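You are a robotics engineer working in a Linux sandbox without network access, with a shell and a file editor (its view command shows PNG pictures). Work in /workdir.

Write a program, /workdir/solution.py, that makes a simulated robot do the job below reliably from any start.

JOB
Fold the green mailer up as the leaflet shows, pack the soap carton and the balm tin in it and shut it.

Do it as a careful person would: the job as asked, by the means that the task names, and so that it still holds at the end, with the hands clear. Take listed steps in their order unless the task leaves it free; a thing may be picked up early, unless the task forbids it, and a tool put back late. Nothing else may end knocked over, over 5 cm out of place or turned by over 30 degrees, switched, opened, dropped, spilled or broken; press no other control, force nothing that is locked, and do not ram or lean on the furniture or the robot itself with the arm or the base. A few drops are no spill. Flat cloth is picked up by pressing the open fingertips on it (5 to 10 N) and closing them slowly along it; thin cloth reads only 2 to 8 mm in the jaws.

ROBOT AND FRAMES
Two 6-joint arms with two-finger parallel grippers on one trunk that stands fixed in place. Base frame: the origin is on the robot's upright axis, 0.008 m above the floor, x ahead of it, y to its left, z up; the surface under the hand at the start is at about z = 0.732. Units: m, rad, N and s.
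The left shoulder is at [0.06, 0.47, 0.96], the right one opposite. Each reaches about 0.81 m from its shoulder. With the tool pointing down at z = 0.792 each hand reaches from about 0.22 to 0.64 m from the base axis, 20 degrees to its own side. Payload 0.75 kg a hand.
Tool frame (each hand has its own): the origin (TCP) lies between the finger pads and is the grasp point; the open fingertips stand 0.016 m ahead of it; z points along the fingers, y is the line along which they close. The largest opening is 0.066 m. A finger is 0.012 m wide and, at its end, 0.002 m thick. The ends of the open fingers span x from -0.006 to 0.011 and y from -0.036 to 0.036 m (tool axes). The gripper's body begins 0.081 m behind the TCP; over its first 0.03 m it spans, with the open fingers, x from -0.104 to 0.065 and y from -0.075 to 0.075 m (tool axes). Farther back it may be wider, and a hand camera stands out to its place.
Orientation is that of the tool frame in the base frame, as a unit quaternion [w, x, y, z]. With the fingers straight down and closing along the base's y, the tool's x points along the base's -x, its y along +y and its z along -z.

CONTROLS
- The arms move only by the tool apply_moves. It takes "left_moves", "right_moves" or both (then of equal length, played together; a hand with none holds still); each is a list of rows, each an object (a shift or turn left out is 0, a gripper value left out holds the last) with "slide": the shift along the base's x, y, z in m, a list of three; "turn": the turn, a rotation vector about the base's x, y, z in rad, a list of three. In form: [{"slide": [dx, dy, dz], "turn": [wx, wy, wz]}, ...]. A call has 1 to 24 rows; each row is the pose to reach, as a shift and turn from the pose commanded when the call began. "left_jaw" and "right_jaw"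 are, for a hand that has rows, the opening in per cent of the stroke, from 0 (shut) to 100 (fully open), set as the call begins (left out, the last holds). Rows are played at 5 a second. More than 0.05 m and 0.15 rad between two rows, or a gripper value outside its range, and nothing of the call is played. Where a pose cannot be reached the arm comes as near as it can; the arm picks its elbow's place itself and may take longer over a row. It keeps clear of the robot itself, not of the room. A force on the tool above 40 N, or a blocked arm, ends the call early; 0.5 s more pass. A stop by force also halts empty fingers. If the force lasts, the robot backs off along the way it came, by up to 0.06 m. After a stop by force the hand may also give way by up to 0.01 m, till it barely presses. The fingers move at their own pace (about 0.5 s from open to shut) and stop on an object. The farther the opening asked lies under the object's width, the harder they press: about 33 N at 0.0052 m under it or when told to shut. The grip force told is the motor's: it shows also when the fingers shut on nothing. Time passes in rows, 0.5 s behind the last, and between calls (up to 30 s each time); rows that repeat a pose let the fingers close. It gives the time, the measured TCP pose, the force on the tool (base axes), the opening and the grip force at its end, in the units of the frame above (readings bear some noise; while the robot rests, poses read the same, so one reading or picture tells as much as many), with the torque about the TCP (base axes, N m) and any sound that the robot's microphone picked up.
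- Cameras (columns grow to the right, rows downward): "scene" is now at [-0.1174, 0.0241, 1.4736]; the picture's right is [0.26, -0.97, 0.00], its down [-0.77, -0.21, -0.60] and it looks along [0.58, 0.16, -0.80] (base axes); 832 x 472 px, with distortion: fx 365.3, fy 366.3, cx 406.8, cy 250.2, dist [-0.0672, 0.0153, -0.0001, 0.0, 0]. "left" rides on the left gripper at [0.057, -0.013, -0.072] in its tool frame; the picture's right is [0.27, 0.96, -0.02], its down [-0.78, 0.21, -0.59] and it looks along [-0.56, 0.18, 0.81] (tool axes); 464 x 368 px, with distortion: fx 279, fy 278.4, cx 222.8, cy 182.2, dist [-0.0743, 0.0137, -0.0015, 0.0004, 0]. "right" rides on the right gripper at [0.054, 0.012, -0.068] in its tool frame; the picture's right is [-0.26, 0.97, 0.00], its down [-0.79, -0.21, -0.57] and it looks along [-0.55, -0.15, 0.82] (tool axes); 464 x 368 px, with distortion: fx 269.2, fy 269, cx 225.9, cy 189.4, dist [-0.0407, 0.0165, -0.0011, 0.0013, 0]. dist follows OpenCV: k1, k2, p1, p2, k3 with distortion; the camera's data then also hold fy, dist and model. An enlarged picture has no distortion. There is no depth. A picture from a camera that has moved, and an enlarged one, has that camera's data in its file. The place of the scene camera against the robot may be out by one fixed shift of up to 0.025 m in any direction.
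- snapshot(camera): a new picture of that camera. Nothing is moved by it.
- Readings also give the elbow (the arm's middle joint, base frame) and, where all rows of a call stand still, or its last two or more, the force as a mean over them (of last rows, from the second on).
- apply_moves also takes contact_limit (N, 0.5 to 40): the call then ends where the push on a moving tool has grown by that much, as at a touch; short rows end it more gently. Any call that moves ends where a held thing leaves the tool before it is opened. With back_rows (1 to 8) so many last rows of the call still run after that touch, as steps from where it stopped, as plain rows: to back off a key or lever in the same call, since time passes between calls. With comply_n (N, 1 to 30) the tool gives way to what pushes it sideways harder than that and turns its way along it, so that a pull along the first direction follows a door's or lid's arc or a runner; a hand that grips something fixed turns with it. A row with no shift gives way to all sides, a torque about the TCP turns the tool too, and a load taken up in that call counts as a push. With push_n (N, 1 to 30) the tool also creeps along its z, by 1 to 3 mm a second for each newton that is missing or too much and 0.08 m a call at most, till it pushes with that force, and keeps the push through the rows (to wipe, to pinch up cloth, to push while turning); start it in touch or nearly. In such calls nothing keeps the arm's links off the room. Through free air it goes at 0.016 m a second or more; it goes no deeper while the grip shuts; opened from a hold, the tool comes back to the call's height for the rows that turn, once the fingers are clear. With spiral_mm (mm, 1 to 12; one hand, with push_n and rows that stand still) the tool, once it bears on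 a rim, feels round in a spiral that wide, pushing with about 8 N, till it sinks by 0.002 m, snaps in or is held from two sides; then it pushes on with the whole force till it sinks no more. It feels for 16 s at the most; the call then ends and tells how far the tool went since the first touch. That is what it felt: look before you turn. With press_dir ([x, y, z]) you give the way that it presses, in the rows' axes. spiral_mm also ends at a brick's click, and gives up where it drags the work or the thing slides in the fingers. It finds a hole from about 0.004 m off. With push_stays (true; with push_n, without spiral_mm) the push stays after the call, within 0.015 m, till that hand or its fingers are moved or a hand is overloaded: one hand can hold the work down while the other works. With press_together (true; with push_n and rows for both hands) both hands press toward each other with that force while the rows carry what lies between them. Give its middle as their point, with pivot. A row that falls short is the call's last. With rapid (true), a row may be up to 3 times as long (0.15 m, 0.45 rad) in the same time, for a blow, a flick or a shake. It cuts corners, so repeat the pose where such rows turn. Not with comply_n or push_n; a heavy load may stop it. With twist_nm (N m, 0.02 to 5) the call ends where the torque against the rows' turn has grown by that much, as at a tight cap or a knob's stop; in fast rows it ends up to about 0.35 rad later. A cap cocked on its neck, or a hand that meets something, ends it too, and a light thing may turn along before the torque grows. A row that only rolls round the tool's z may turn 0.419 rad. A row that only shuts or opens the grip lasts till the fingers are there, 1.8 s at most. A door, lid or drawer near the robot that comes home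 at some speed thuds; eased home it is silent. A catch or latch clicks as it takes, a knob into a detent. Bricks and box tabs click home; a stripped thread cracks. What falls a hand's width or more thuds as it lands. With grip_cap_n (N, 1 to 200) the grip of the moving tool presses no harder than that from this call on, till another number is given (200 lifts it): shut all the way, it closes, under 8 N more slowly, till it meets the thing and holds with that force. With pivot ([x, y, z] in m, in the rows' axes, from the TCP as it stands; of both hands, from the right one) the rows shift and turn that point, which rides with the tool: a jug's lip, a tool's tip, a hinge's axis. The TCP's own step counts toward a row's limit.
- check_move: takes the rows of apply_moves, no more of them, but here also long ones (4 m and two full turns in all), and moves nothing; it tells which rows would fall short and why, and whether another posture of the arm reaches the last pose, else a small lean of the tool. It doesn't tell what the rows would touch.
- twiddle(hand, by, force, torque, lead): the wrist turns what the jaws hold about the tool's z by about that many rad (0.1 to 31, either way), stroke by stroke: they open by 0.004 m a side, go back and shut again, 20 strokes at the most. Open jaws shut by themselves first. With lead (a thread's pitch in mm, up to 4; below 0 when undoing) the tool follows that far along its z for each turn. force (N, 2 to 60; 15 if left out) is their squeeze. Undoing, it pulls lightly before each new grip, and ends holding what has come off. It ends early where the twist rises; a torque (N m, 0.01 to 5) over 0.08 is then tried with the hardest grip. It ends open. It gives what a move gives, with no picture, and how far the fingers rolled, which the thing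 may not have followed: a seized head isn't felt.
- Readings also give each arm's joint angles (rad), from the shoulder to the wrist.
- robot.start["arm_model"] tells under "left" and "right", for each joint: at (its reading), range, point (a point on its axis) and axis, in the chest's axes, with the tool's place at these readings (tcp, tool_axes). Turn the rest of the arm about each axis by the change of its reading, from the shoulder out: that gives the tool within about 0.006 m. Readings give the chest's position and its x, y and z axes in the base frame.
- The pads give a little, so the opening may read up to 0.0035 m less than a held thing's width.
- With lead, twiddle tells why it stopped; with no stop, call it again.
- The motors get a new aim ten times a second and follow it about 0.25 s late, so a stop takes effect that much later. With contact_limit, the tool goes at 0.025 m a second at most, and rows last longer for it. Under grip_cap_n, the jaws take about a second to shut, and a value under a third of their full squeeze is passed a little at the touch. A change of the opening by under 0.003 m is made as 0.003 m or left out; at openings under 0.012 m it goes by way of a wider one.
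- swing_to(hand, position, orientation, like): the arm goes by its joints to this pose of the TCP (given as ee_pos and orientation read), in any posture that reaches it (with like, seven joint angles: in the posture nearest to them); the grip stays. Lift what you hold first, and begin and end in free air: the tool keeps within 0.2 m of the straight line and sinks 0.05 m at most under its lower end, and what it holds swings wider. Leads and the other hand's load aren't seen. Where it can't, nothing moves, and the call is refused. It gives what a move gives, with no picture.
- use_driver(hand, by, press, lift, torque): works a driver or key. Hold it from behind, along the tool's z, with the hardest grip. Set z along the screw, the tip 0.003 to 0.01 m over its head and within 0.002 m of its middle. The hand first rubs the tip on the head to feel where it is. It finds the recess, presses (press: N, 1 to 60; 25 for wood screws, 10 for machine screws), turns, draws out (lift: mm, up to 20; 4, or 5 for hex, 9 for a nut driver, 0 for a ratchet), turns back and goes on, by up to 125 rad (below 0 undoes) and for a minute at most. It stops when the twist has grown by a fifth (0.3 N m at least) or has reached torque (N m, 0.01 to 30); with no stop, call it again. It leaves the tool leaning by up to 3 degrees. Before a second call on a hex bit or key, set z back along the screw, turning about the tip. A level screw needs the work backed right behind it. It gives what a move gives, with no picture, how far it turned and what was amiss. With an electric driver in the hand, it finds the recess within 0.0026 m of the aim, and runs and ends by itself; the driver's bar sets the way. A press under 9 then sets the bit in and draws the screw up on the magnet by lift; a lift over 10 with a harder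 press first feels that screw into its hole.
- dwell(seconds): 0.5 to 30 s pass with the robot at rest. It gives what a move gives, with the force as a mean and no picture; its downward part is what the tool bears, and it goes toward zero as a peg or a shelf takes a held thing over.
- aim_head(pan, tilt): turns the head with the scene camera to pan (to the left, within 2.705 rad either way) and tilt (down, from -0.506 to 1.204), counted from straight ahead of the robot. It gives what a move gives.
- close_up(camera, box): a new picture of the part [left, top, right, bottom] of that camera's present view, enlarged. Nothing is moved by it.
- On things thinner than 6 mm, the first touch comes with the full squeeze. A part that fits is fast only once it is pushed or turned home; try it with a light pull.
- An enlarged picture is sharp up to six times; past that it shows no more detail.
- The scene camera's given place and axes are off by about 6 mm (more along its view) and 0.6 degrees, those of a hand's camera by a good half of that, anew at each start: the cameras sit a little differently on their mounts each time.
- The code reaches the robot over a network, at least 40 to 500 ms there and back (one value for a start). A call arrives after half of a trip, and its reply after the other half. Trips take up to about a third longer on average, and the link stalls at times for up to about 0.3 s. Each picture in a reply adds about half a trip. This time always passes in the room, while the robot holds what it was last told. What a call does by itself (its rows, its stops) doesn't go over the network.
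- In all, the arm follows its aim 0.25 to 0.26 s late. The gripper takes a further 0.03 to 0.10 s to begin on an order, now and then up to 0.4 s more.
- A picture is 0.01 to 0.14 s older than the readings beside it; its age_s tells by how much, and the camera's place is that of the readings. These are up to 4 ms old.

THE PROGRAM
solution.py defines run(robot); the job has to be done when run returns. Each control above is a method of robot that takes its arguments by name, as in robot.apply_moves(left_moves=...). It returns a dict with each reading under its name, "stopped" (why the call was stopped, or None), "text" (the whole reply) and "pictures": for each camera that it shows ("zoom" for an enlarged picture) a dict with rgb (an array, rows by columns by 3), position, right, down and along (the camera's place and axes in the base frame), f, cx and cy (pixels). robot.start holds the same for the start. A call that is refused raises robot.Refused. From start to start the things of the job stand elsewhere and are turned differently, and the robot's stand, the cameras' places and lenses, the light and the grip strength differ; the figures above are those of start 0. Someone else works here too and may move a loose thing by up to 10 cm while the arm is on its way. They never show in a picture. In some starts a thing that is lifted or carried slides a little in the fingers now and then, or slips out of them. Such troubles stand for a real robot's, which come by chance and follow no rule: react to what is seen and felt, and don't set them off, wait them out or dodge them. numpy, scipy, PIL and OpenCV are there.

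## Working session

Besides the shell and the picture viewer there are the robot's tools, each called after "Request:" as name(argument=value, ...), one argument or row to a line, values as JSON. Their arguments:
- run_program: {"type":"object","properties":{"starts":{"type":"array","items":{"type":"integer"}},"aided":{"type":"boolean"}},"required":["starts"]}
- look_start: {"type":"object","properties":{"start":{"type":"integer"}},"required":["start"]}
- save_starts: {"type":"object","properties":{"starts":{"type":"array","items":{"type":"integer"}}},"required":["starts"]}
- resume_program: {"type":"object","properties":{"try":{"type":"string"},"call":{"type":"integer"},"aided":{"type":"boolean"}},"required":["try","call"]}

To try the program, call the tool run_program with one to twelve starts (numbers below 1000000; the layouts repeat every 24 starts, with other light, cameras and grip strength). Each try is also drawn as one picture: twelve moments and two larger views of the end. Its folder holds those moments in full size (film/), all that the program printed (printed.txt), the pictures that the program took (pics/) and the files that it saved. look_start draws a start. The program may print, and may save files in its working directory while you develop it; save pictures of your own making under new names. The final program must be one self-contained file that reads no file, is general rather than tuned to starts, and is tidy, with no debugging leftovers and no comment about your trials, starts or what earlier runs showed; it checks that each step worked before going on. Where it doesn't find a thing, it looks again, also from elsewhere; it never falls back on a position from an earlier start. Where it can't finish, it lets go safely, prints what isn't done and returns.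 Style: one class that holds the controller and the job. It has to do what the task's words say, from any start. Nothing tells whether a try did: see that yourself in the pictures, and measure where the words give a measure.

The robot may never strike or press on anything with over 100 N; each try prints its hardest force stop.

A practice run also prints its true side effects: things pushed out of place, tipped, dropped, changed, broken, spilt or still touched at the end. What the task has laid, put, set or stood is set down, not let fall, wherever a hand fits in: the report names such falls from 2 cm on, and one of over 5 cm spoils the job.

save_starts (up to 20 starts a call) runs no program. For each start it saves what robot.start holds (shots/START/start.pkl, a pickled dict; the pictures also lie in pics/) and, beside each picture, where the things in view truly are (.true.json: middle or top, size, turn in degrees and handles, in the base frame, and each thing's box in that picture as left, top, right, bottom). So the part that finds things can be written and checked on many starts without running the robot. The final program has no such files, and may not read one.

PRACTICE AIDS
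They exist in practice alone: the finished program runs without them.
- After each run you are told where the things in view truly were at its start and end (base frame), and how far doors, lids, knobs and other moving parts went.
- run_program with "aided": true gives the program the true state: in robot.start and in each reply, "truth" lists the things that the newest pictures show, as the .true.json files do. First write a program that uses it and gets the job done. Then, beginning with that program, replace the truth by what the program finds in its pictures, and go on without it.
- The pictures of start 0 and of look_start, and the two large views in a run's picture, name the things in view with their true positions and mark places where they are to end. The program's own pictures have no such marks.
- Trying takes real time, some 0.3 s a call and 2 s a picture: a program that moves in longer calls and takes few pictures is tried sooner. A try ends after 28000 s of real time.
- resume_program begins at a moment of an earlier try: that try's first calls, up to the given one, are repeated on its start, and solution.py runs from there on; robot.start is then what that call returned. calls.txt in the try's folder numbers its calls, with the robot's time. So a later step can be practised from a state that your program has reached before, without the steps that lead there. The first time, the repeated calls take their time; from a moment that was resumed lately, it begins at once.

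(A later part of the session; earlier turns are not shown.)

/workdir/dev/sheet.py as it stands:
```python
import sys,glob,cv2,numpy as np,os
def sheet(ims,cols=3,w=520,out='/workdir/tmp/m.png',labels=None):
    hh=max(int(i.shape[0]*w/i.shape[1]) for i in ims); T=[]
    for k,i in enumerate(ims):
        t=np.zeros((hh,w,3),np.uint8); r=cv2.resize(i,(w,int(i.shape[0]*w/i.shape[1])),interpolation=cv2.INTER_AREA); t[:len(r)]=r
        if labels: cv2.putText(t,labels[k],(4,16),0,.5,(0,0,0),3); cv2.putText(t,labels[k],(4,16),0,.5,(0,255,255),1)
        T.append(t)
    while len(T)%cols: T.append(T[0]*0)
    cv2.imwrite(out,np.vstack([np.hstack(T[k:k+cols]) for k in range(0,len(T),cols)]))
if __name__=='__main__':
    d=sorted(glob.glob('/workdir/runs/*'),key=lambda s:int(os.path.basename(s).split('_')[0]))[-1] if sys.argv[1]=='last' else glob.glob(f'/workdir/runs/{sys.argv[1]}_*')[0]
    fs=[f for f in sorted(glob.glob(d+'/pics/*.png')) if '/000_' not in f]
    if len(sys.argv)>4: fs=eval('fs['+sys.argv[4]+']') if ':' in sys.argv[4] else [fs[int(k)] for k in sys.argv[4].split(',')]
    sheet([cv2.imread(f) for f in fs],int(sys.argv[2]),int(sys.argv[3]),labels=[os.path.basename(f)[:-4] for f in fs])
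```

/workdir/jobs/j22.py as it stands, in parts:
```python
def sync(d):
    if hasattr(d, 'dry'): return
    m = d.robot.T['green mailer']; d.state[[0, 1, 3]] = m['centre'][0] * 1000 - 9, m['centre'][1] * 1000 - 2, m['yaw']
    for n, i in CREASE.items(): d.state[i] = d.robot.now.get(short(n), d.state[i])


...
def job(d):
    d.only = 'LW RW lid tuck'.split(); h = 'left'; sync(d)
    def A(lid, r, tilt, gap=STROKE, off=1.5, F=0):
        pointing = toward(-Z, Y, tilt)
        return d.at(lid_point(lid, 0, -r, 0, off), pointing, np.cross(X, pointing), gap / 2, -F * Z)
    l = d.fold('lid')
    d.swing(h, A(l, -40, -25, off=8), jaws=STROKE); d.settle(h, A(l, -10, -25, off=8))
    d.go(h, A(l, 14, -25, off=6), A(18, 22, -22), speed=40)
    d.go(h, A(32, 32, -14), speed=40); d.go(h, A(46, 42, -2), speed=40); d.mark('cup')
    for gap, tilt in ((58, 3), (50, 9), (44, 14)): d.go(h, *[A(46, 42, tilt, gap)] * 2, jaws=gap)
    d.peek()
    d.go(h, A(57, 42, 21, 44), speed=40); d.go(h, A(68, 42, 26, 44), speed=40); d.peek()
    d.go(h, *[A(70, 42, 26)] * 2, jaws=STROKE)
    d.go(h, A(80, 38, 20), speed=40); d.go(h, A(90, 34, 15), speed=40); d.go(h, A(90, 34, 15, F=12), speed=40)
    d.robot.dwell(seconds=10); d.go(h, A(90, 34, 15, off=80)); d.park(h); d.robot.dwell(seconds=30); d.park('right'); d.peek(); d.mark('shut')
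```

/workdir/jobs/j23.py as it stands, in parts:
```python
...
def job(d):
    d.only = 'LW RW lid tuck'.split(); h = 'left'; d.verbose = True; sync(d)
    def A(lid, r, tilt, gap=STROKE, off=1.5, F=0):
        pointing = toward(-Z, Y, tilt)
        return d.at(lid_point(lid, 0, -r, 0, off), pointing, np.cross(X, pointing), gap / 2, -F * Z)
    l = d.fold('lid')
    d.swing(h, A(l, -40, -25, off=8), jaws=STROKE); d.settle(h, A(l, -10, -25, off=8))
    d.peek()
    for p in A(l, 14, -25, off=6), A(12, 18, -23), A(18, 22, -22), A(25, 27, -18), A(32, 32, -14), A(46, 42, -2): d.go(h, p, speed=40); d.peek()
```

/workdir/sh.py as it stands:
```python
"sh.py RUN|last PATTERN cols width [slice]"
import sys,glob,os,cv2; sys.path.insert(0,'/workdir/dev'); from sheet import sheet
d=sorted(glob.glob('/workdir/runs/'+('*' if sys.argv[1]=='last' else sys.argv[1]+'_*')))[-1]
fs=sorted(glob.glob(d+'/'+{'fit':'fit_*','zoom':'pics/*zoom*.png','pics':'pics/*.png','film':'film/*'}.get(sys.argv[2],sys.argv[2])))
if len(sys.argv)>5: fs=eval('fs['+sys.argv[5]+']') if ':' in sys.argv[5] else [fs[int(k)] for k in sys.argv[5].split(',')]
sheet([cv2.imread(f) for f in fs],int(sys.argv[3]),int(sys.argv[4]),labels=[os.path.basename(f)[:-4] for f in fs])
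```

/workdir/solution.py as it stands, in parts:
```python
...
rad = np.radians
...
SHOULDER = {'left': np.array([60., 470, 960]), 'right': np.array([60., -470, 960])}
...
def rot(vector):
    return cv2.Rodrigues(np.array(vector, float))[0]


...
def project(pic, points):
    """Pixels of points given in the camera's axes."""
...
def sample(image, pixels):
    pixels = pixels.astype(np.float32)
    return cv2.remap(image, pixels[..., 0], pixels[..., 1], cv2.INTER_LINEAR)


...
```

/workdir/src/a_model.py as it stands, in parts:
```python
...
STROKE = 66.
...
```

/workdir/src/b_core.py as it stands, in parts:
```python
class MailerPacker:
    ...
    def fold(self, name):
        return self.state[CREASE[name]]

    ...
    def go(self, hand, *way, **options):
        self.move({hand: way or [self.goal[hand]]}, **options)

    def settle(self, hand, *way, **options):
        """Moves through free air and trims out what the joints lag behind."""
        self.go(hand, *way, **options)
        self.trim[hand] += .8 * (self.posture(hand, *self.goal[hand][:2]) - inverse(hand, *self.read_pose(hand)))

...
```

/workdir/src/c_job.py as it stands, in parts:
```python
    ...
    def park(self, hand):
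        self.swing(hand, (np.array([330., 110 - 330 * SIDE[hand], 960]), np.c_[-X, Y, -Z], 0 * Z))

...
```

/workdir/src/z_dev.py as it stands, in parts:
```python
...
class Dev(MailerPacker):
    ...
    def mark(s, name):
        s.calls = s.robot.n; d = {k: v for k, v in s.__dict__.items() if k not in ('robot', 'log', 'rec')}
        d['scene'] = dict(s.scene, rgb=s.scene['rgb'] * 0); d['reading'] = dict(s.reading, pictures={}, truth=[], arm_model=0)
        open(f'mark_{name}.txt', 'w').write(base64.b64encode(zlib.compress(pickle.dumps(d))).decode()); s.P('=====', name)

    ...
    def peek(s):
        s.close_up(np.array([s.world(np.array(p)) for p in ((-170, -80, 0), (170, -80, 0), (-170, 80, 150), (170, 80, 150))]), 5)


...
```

View /workdir/tmp/m.png

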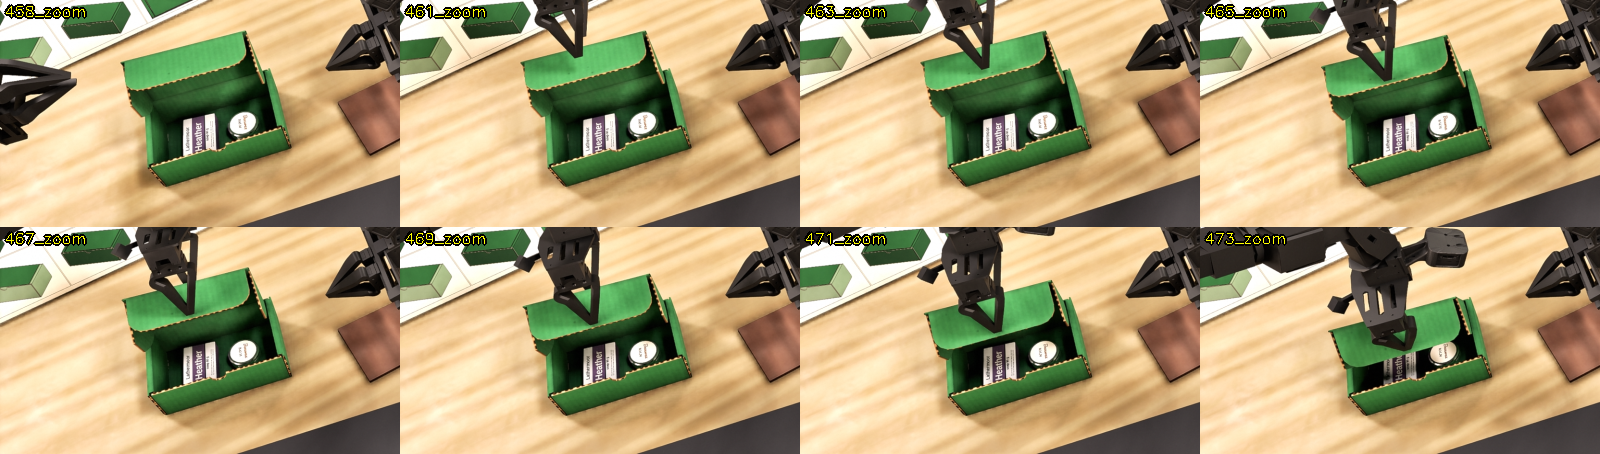

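```bash
cd /workdir && python3 - <<'E'
s=open('jobs/j22.py').read()
s=s.replace("h = 'left'; sync(d)","h = 'left'; d.verbose = True; sync(d)")
s=s.replace("d.go(h, A(32, 32, -14), speed=40); d.go(h, A(46, 42, -2), speed=40)","d.settle(h, A(32, 32, -14), speed=40); d.settle(h, A(46, 42, -2), speed=40)")
open('jobs/j22.py','w').write(s)
E
./mk j22 057 wings
```

```text
057_start10 call 383
```

Request:
resume_program(
  try="057_start10",
  call=383,
  aided=true,
)

```text
start 10: the program ran to its end; ended at 924 s after 23 calls; force stops 0; side effects: none; picture: runs/060_start10/film.png
truly, at the start (base frame, m): green mailer middle [0.331, 0.165, 0.737], turned -88.0 degrees; soap carton middle [0.331, -0.12, 0.755], turned 168.0 degrees; green mailer inside top [0.335, 0.165, 0.738], turned -88.0 degrees; balm tin middle [0.357, -0.193, 0.754], turned -92.0 degrees; order board middle [0.344, -0.174, 0.74], turned -168.0 degrees; green mailer right inner wall middle [0.337, -0.029, 0.737], turned to 0.0 degrees (shut 90.0, open 0.0); green mailer right wall top middle [0.336, 0.005, 0.737], turned to 0.0 degrees (shut 90.0, open 0.0); green mailer left outer wall middle [0.327, 0.29, 0.737], turned to -0.0 degrees (shut 90.0, open 0.0); green mailer left back ear middle [0.414, 0.283, 0.737], turned to 0.0 degrees (shut 90.0, open 0.0); green mailer back wall middle [0.419, 0.168, 0.737], turned to -0.0 degrees (shut 90.0, open 0.0); green mailer right outer wall middle [0.335, 0.04, 0.737], turned to -0.0 degrees (shut 90.0, open 0.0); green mailer left wall top middle [0.326, 0.325, 0.737], turned to 0.0 degrees (shut 90.0, open 0.0); green mailer left front ear middle [0.241, 0.277, 0.737], turned to -0.0 degrees (shut 90.0, open 0.0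); green mailer front wall middle [0.243, 0.163, 0.737], turned to 0.0 degrees (shut 90.0, open 0.0); green mailer left inner wall middle [0.325, 0.359, 0.737], turned to 0.0 degrees (shut 90.0, open 0.0); green mailer right front ear middle [0.248, 0.048, 0.737], turned to -0.0 degrees (shut 90.0, open 0.0)
truly, at the end (base frame, m): green mailer middle [0.351, 0.114, 0.737], turned -90.0 degrees; soap carton middle [0.352, 0.148, 0.749], turned -5.0 degrees; green mailer inside top [0.355, 0.114, 0.738], turned -90.0 degrees; balm tin middle [0.356, 0.081, 0.748], turned 178.0 degrees; order board middle [0.344, -0.174, 0.74], turned -168.0 degrees; green mailer left lid wing middle [0.349, 0.197, 0.818], turned to 88.1 degrees (shut 90.0, open 0.0); green mailer left wall top middle [0.35, 0.204, 0.801], turned to 80.8 degrees (shut 90.0, open 0.0); green mailer right lid wing middle [0.35, 0.031, 0.818], turned to 88.2 degrees (shut 90.0, open 0.0); green mailer right wall top middle [0.351, 0.024, 0.801], turned to 79.8 degrees (shut 90.0, open 0.0); green mailer left outer wall middle [0.35, 0.207, 0.769], turned to 89.6 degrees (shut 90.0, open 0.0); green mailer left inner wall middle [0.35, 0.2, 0.77], turned to 98.4 degrees (shut 90.0, open 0.0); green mailer right outer wall middle [0.351, 0.02, 0.769], turned to 89.6 degrees (shut 90.0, open 0.0); green mailer right front ear middle [0.32, 0.024, 0.767], turned to 89.5 degrees (shut 90.0, open 0.0); green mailer right inner wall middle [0.351, 0.028, 0.77], turned to 99.4 degrees (shut 90.0, open 0.0); green mailer tuck flap middle [0.303, 0.114, 0.852], turned to 84.2 degrees (shut 90.0, open 0.0); green mailer lid middle [0.364, 0.114, 0.836], turned to 48.4 degrees (shut 90.0, open 0.0)
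truly, parts that move: green mailer right inner wall turns from 90 (shut) to 0 (open) degrees: 0 at the start, 0 to 99.4 on the way, 99.4 at the end; green mailer right wall top turns from 90 (shut) to 0 (open) degrees: 0 at the start, 0 to 79.8 on the way, 79.8 at the end; green mailer left outer wall turns from 90 (shut) to 0 (open) degrees: -0 at the start, -0 to 89.6 on the way, 89.6 at the end; green mailer left back ear turns from 90 (shut) to 0 (open) degrees: 0 at the start, 0 to 0 on the way, 0 at the end; green mailer back wall turns from 90 (shut) to 0 (open) degrees: -0 at the start, -0 to 91.2 on the way, 91.1 at the end; green mailer right outer wall turns from 90 (shut) to 0 (open) degrees: -0 at the start, -0 to 89.7 on the way, 89.6 at the end; green mailer left wall top turns from 90 (shut) to 0 (open) degrees: 0 at the start, 0 to 80.8 on the way, 80.8 at the end; green mailer left front ear turns from 90 (shut) to 0 (open) degrees: -0 at the start, -0 to 89.5 on the way, 89.5 at the end
```

```bash
cd /workdir && ./lg 170
```

```text
384 l 0,16,231 e0,-3,3 F-15,-16,-5 w66 g0 M378,111,-89,t0 LW=88 RW=88 lid=6 tuck=83
385 l 0,22,198 e0,1,-1 F3,3,5 w66 g0 M378,111,-89,t0 LW=88 RW=88 lid=6 tuck=83
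386 l -1,5,160 e-1,4,-1 F15,17,0 w66 g0 M378,111,-89,t0 LW=88 RW=88 lid=14 tuck=83
387 l -1,-8,142 e-1,7,2 F13,13,2 w66 g0 M375,111,-89,t0 LW=88 RW=88 lid=22 tuck=88
388 l 1,-23,116 e1,1,2 F12,9,1 w66 g1 M373,111,-89,t0 LW=88 RW=88 lid=39 tuck=95
388 ===== cup
389 l 2,-23,110 e2,-3,-1 F11,8,-1 w57 g1 M369,111,-89,t0 LW=88 RW=88 lid=42 tuck=108
390 l 2,-21,107 e2,-5,-2 F13,8,0 w50 g1 M366,111,-89,t0 LW=88 RW=88 lid=41 tuck=121
391 l 3,-18,107 e3,-5,-1 F11,5,-1 w44 g1 M364,111,-89,t0 LW=88 RW=88 lid=39 tuck=131
393 l 3,-22,98 e3,-2,3 F9,5,2 w45 g2 M364,111,-89,t0 LW=88 RW=88 lid=47 tuck=131
394 l 4,-30,83 e4,-4,1 F2,-1,9 w45 g2 M364,111,-89,t0 LW=88 RW=88 lid=62 tuck=129
396 l 2,-35,77 e2,1,2 F5,3,10 w66 g0 M362,112,-89,t0 LW=88 RW=88 lid=60 tuck=113
397 l 1,-42,71 e1,3,4 F-9,-2,6 w65 g0 M360,112,-89,t0 LW=89 RW=89 lid=72 tuck=103
398 l 1,-43,67 e1,8,10 F-11,-2,15 w64 g0 M360,112,-89,t0 LW=89 RW=89 lid=79 tuck=98
399 l 2,-43,67 e2,8,9 F3,4,29 w64 g0 M360,112,-89,t0 LW=89 RW=89 lid=79 tuck=98
401 l -1,-54,132 e-1,-3,-4 F0,0,-7 w66 g0 M351,114,-90,t0 LW=88 RW=88 lid=48 tuck=84
402 l -328,-39,210 e4,-2,0 F3,11,-1 w66 g0 M351,114,-90,t0 LW=88 RW=88 lid=48 tuck=84
405 r 330,-49,209 e1,-1,-1 F-1,3,-5 w0 g24 M351,114,-90,t0 LW=88 RW=88 tuck=84
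406 ===== shut
```

```bash
cd /workdir && python3 - <<'E'
s=open('jobs/j22.py').read()
s=s[:s.index("    l = d.fold('lid')")].replace("; sync(d)","")+"""    for gap, tilt in ((58, 2), (50, 6)): d.go(h, *[A(47, 42, tilt, gap)] * 2, jaws=gap)
    sync(d)
    d.settle(h, A(57, 42, 14, 50), speed=40); d.go(h, A(70, 42, 22, 50), speed=40); d.peek()
    d.go(h, A(73, 42, 10), A(75, 42, 0), jaws=STROKE)
    d.go(h, A(82, 42, -5), speed=40); d.go(h, A(90, 42, -10), speed=40); d.go(h, A(90, 42, -10, F=8), speed=40); d.go(h, A(90, 42, -10, F=18), speed=40)
    d.robot.dwell(seconds=10); d.go(h, A(90, 42, -10, off=10)); d.go(h, A(90, 42, -10, off=80)); d.park(h); d.robot.dwell(seconds=30); d.park('right'); d.peek(); d.mark('shut')
"""
open('jobs/j23.py','w').write(s)
E
./mk j23 060 cup
```

```text
060_start10 call 388
```

Request:
resume_program(
  try="060_start10",
  call=388,
  aided=true,
)

```text
start 10: the program ran to its end; ended at 925 s after 18 calls; force stops 0; side effects: none; picture: runs/061_start10/film.png
truly, at the start (base frame, m): green mailer middle [0.331, 0.165, 0.737], turned -88.0 degrees; soap carton middle [0.331, -0.12, 0.755], turned 168.0 degrees; green mailer inside top [0.335, 0.165, 0.738], turned -88.0 degrees; balm tin middle [0.357, -0.193, 0.754], turned -92.0 degrees; order board middle [0.344, -0.174, 0.74], turned -168.0 degrees; green mailer right inner wall middle [0.337, -0.029, 0.737], turned to 0.0 degrees (shut 90.0, open 0.0); green mailer right wall top middle [0.336, 0.005, 0.737], turned to 0.0 degrees (shut 90.0, open 0.0); green mailer left outer wall middle [0.327, 0.29, 0.737], turned to -0.0 degrees (shut 90.0, open 0.0); green mailer left back ear middle [0.414, 0.283, 0.737], turned to 0.0 degrees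 (shut 90.0, open 0.0); green mailer back wall middle [0.419, 0.168, 0.737], turned to -0.0 degrees (shut 90.0, open 0.0); green mailer right outer wall middle [0.335, 0.04, 0.737], turned to -0.0 degrees (shut 90.0, open 0.0); green mailer left wall top middle [0.326, 0.325, 0.737], turned to 0.0 degrees (shut 90.0, open 0.0); green mailer left front ear middle [0.241, 0.277, 0.737], turned to -0.0 degrees (shut 90.0, open 0.0); green mailer front wall middle [0.243, 0.163, 0.737], turned to 0.0 degrees (shut 90.0, open 0.0); green mailer left inner wall middle [0.325, 0.359, 0.737], turned to 0.0 degrees (shut 90.0, open 0.0); green mailer right front ear middle [0.248, 0.048, 0.737], turned to -0.0 degrees (shut 90.0, open 0.0)
truly, at the end (base frame, m): green mailer middle [0.353, 0.114, 0.737], turned -89.0 degrees; soap carton middle [0.354, 0.147, 0.749], turned -4.0 degrees; green mailer inside top [0.357, 0.114, 0.738], turned -89.0 degrees; balm tin middle [0.357, 0.08, 0.748], turned 177.0 degrees; order board middle [0.344, -0.174, 0.74], turned -168.0 degrees; green mailer left wall top middle [0.352, 0.204, 0.801], turned to 80.8 degrees (shut 90.0, open 0.0); green mailer right wall top middle [0.354, 0.024, 0.801], turned to 79.8 degrees (shut 90.0, open 0.0); green mailer left outer wall middle [0.352, 0.207, 0.769], turned to 89.6 degrees (shut 90.0, open 0.0); green mailer left inner wall middle [0.352, 0.2, 0.77], turned to 98.4 degrees (shut 90.0, open 0.0); green mailer right outer wall middle [0.354, 0.02, 0.769], turned to 89.6 degrees (shut 90.0, open 0.0); green mailer left lid wing middle [0.353, 0.196, 0.774], turned to 89.1 degrees (shut 90.0, open 0.0); green mailer right front ear middle [0.322, 0.023, 0.768], turned to 89.5 degrees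 (shut 90.0, open 0.0); green mailer right inner wall middle [0.354, 0.027, 0.77], turned to 99.4 degrees (shut 90.0, open 0.0); green mailer right lid wing middle [0.355, 0.031, 0.774], turned to 89.1 degrees (shut 90.0, open 0.0); green mailer lid middle [0.353, 0.114, 0.798], turned to 91.2 degrees (shut 90.0, open 0.0); green mailer front wall middle [0.296, 0.113, 0.768], turned to 89.2 degrees (shut 90.0, open 0.0)
truly, parts that move: green mailer right inner wall turns from 90 (shut) to 0 (open) degrees: 0 at the start, 0 to 99.4 on the way, 99.4 at the end; green mailer right wall top turns from 90 (shut) to 0 (open) degrees: 0 at the start, 0 to 79.8 on the way, 79.8 at the end; green mailer left outer wall turns from 90 (shut) to 0 (open) degrees: -0 at the start, -0 to 89.6 on the way, 89.6 at the end; green mailer left back ear turns from 90 (shut) to 0 (open) degrees: 0 at the start, 0 to 0 on the way, 0 at the end; green mailer back wall turns from 90 (shut) to 0 (open) degrees: -0 at the start, -0 to 91.2 on the way, 91.2 at the end; green mailer right outer wall turns from 90 (shut) to 0 (open) degrees: -0 at the start, -0 to 89.7 on the way, 89.6 at the end; green mailer left wall top turns from 90 (shut) to 0 (open) degrees: 0 at the start, 0 to 80.8 on the way, 80.8 at the end; green mailer left front ear turns from 90 (shut) to 0 (open) degrees: -0 at the start, -0 to 89.5 on the way, 89.5 at the end
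```

```bash
cd /workdir && ./lg 170; python3 sh.py last zoom 2 600
```

```text
389 l 1,-23,110 e1,-2,-1 F11,9,-1 w56 g1 M368,111,-89,t0 LW=88 RW=88 lid=42 tuck=109
390 l 2,-22,108 e2,-5,-2 F12,7,0 w49 g1 M365,111,-89,t0 LW=88 RW=88 lid=42 tuck=121
391 l 1,-25,98 e1,-1,1 F11,7,-1 w49 g2 M357,112,-89,t0 LW=88 RW=88 lid=52 tuck=118
392 l 2,-33,80 e2,-3,0 F2,1,8 w49 g2 M357,112,-89,t0 LW=89 RW=89 lid=68 tuck=114
394 l 0,-41,84 e0,1,0 F-9,-6,4 w66 g0 M355,112,-89,t0 LW=89 RW=89 lid=72 tuck=103
395 l 0,-44,78 e0,-1,0 F-9,-5,4 w66 g0 M354,113,-89,t0 LW=89 RW=89 lid=80 tuck=98
396 l 0,-45,73 e0,-1,1 F-9,-6,6 w66 g0 M354,113,-89,t0 LW=89 RW=89 lid=89 tuck=91
397 l 0,-45,71 e0,-1,-1 F2,1,14 w66 g0 M354,113,-89,t0 LW=89 RW=89 lid=91 tuck=88
398 l 0,-45,71 e0,-1,-1 F3,3,25 w65 g0 M354,113,-89,t0 LW=89 RW=89 lid=91 tuck=88
400 l -2,-47,75 e-2,-3,-5 F5,4,-6 w66 g0 M353,114,-89,t0 LW=89 RW=89 lid=91 tuck=88
401 l -2,-47,145 e-2,-3,-6 F0,1,-7 w66 g0 M353,114,-89,t0 LW=89 RW=89 lid=91 tuck=88
402 l -330,-26,209 e2,-2,-1 F2,10,1 w66 g0 M353,114,-89,t0 LW=89 RW=89 lid=91 tuck=88
405 r 329,-36,208 e1,-1,-2 F-1,1,-6 w0 g23 M353,114,-89,t0 LW=89 RW=89 lid=91
406 ===== shut
```

View /workdir/tmp/m.png

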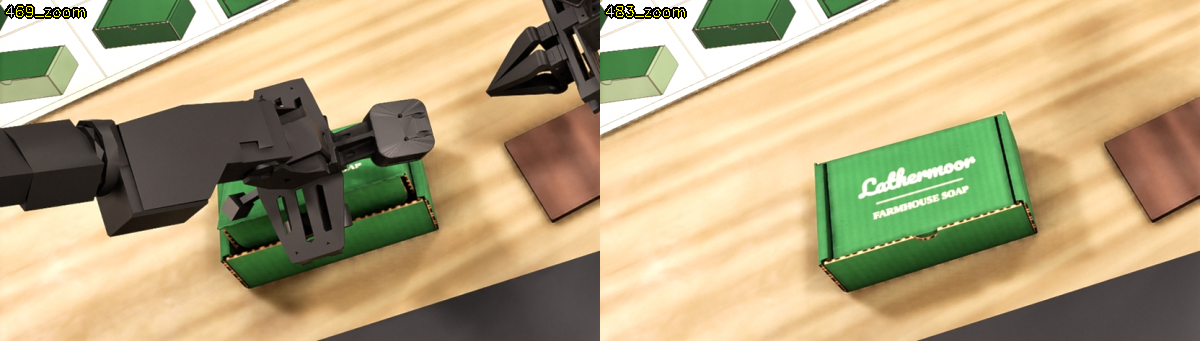

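```bash
cd /workdir && cat > tmp/lay3.py <<'E'
import sys,json,pickle; sys.path.insert(0,'/workdir'); sys.path.insert(0,'/workdir/dev')
from solution import *
from sheet import sheet
ims=[]
for i in range(14):
    T={t['name']:t for c in ('left','right','scene') for t in json.load(open(f'/workdir/shots/{i}/pics/000_{c}.true.json'))['things']}
    f=lambda n:'%4d %4d %4d'%(T[n]['centre'][0]*1000,T[n]['centre'][1]*1000,T[n]['yaw'])
    m=T['green mailer']; R=rot(Z*rad(m['yaw'])); c=np.array(m['centre'])*1000
    dist=lambda p,h:np.linalg.norm((c+R@p-SHOULDER[h])[:2])
    print('%2d'%i,'M',f('green mailer'),'| B',f('order board'),'| S',f('soap carton'),'| T',f('balm tin')[:9],'| tuckL %d innerL %d innerR(r) %d frontx %d'%(dist(258*Y,'left'),dist(-194*X,'left'),dist(194*X,'right'),(c+R@(-88*Y))[0]), 'innerL xy %d %d'%tuple((c+R@(-194*X))[:2]))
    pic=pickle.load(open(f'/workdir/shots/{i}/start.pkl','rb'))['pictures']['scene']
    xs,ys=np.mgrid[800:150:-3.,700:-500:-3.]; P=np.stack([xs,ys,0*xs+c[2]],-1)
    im=sample(pic['rgb'],project(pic,(P-np.array(pic['position'])*1000)@np.c_[pic['right'],pic['down'],pic['along']]))[...,::-1].copy()
    for x in (200,400,600): im[int((800-x)/3),::3]=(0,0,255)
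    for y in (-400,-200,0,200,400,600): im[::3,int((700-y)/3)]=(0,0,255) if y else (255,0,0)
    ims.append(im)
sheet(ims,4,400,labels=list(map(str,range(14))))
E
python3 tmp/lay3.py
```

```text
 0 M  363  258  -64 | B  377  -89 -105 | S  342  -65   96 | T  441  -99 | tuckL 543 innerL 221 innerR(r) 676 frontx 283 innerL xy 277 432
 1 M  377   41 -134 | B  377 -323  -40 | S  357 -359  -40 | T  383 -293 | tuckL 789 innerL 536 innerR(r) 413 frontx 313 innerL xy 511 180
 2 M  323  132  -61 | B  317 -177 -123 | S  271 -159 -120 | T  385 -197 | tuckL 533 innerL 238 innerR(r) 560 frontx 246 innerL xy 228 301Traceback (most recent call last):
  File "/workdir/tmp/lay3.py", line 10, in <module>
    print('%2d'%i,'M',f('green mailer'),'| B',f('order board'),'| S',f('soap carton'),'| T',f('balm tin')[:9],'| tuckL %d innerL %d innerR(r) %d frontx %d'%(dist(258*Y,'left'),dist(-194*X,'left'),dist(194*X,'right'),(c+R@(-88*Y))[0]), 'innerL xy %d %d'%tuple((c+R@(-194*X))[:2]))
                                              ~^^^^^^^^^^^^^^^
  File "/workdir/tmp/lay3.py", line 7, in <lambda>
    f=lambda n:'%4d %4d %4d'%(T[n]['centre'][0]*1000,T[n]['centre'][1]*1000,T[n]['yaw'])
                              ~^^^
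KeyError: 'order board'
```

View /workdir/tmp/m.png

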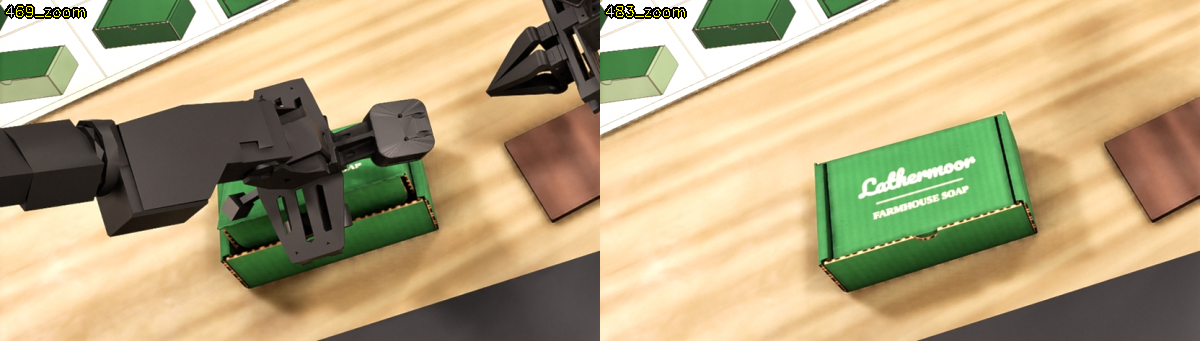

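```bash
cd /workdir && sed -i "s/T\[n\]\['yaw'\])$/T[n]['yaw']) if n in T else ' '*14/" tmp/lay3.py && python3 tmp/lay3.py
```

```text
 0 M  363  258  -64 | B  377  -89 -105 | S  342  -65   96 | T  441  -99 | tuckL 543 innerL 221 innerR(r) 676 frontx 283 innerL xy 277 432
 1 M  377   41 -134 | B  377 -323  -40 | S  357 -359  -40 | T  383 -293 | tuckL 789 innerL 536 innerR(r) 413 frontx 313 innerL xy 511 180
 2 M  323  132  -61 | B  317 -177 -123 | S  271 -159 -120 | T  385 -197 | tuckL 533 innerL 238 innerR(r) 560 frontx 246 innerL xy 228 301
 3 M  297  154  -77 | B                | S  519  -45 -124 | T  600 -100 | tuckL 552 innerL 231 innerR(r) 517 frontx 211 innerL xy 253 343
 4 M  341  190 -110 | B                | S  352 -153 -111 | T  466 -156 | tuckL 639 innerL 360 innerR(r) 523 frontx 258 innerL xy 407 372
 5 M  331   -8 -118 | B  271 -326 -105 | S  214 -327   -6 | T  306 -348 | tuckL 779 innerL 474 innerR(r) 341 frontx 253 innerL xy 422 163
 6 M  312  223  -89 | B  338  -80  -88 | S  300  -69  103 | T  390  -97 | tuckL 564 innerL 254 innerR(r) 560 frontx 224 innerL xy 308 416
 7 M  459  203  -61 | B                | S  495 -212  -43 | T  589 -163 | tuckL 640 innerL 320 innerR(r) 704 frontx 382 innerL xy 364 372
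 8 M  295  204  -49 | B  373 -207   23 | S  390 -247   82 | T  365 -153 | tuckL 440 innerL 160 innerR(r) 639 frontx 228 innerL xy 167 350
 9 M  271  209  -75 | B  442  -82   90 | S  464  -76  -17 | T  374  -89 | tuckL 499 innerL 176 innerR(r) 556 frontx 185 innerL xy 220 396
10 M  331  165  -88 | B  344 -174 -168 | S  331 -120  168 | T  357 -193 | tuckL 606 innerL 286 innerR(r) 521 frontx 243 innerL xy 324 358
11 M  275   33  -94 | B                | S  365 -319 -160 | T  283 -321 | tuckL 655 innerL 333 innerR(r) 369 frontx 187 innerL xy 288 226
12 M  358  235 -101 | B  471 -178   60 | S  508 -197   97 | T  427 -168 | tuckL 620 innerL 337 innerR(r) 576 frontx 271 innerL xy 395 425
13 M  251  177 -100 | B  414 -124 -159 | S  408  -84 -101 | T  420 -192 | tuckL 558 innerL 246 innerR(r) 482 frontx 164 innerL xy 284 368
```

View /workdir/tmp/m.png

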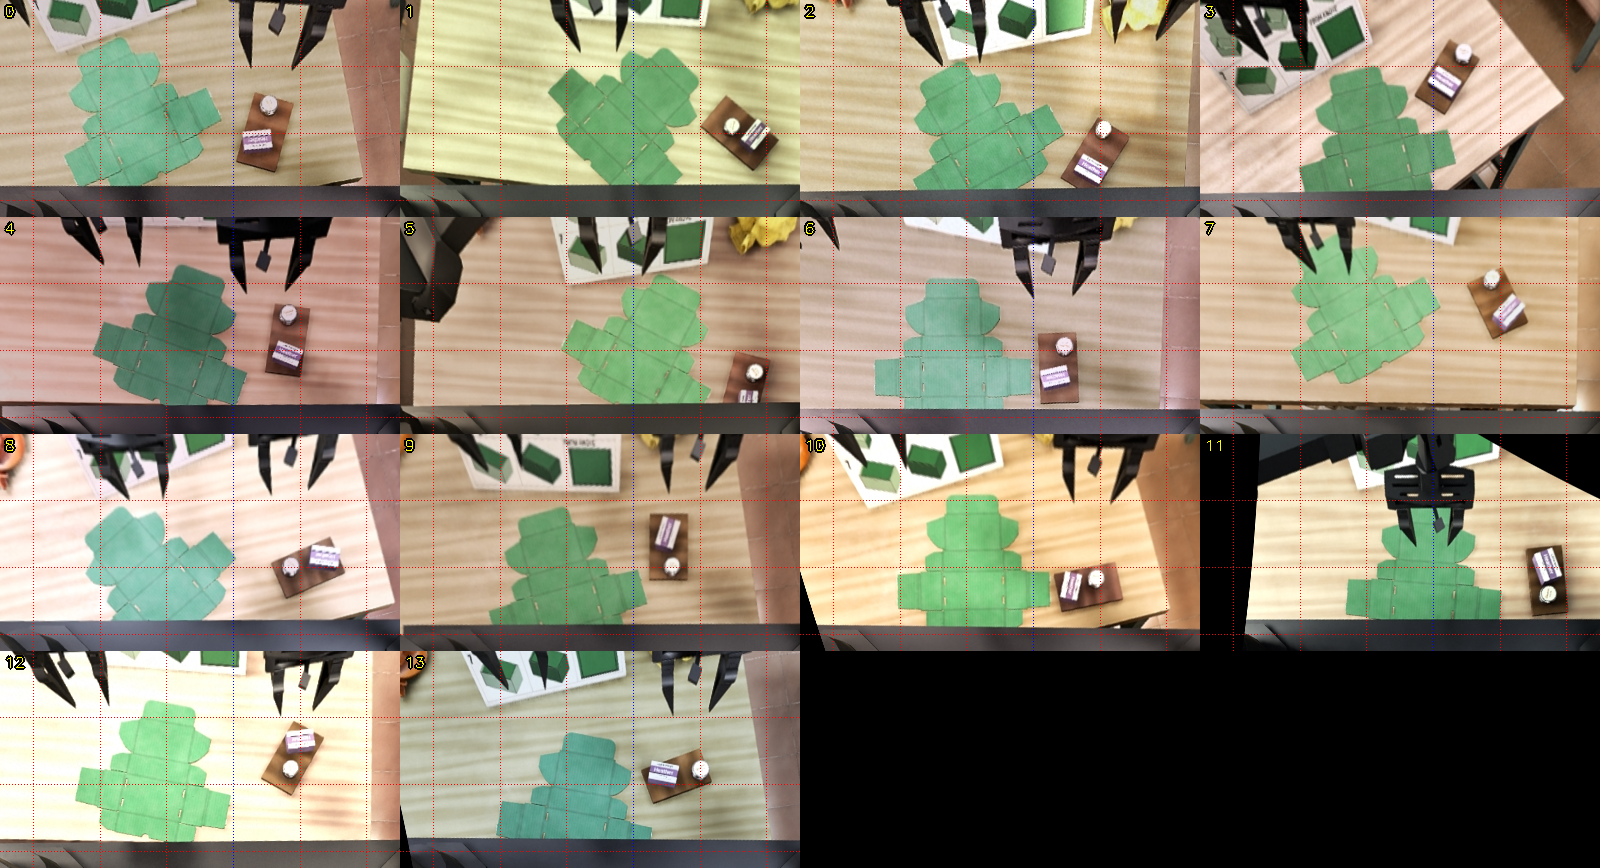

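```bash
cd /workdir && cp -r src src_old && python3 - <<'E'
import pickle,glob,json,cv2,numpy as np,sys
sys.path.insert(0,'dev'); from sheet import sheet
print({tuple(t['size']) for i in range(14) for t in json.load(open(f'shots/{i}/pics/000_scene.true.json'))['things'] if t['name']=='green mailer'})
ims=[];lab=[]
for d in sorted(glob.glob('runs/0[3-6]*/rec.pkl')):
    for r in pickle.load(open(d,'rb')):
        if 'dist' not in r['pic']: ims.append(cv2.imdecode(r['pic']['rgb'],1)[...,::-1].copy()); lab.append(d[5:8]+':%d f%d'%(r['n'],r['pic']['f']))
print(len(ims),ims[0].shape); sheet(ims[::2][:24],6,266,labels=lab[::2])
E
```

```text
{(0.186, 0.113, 0.003)}
65 (474, 832, 3)
```

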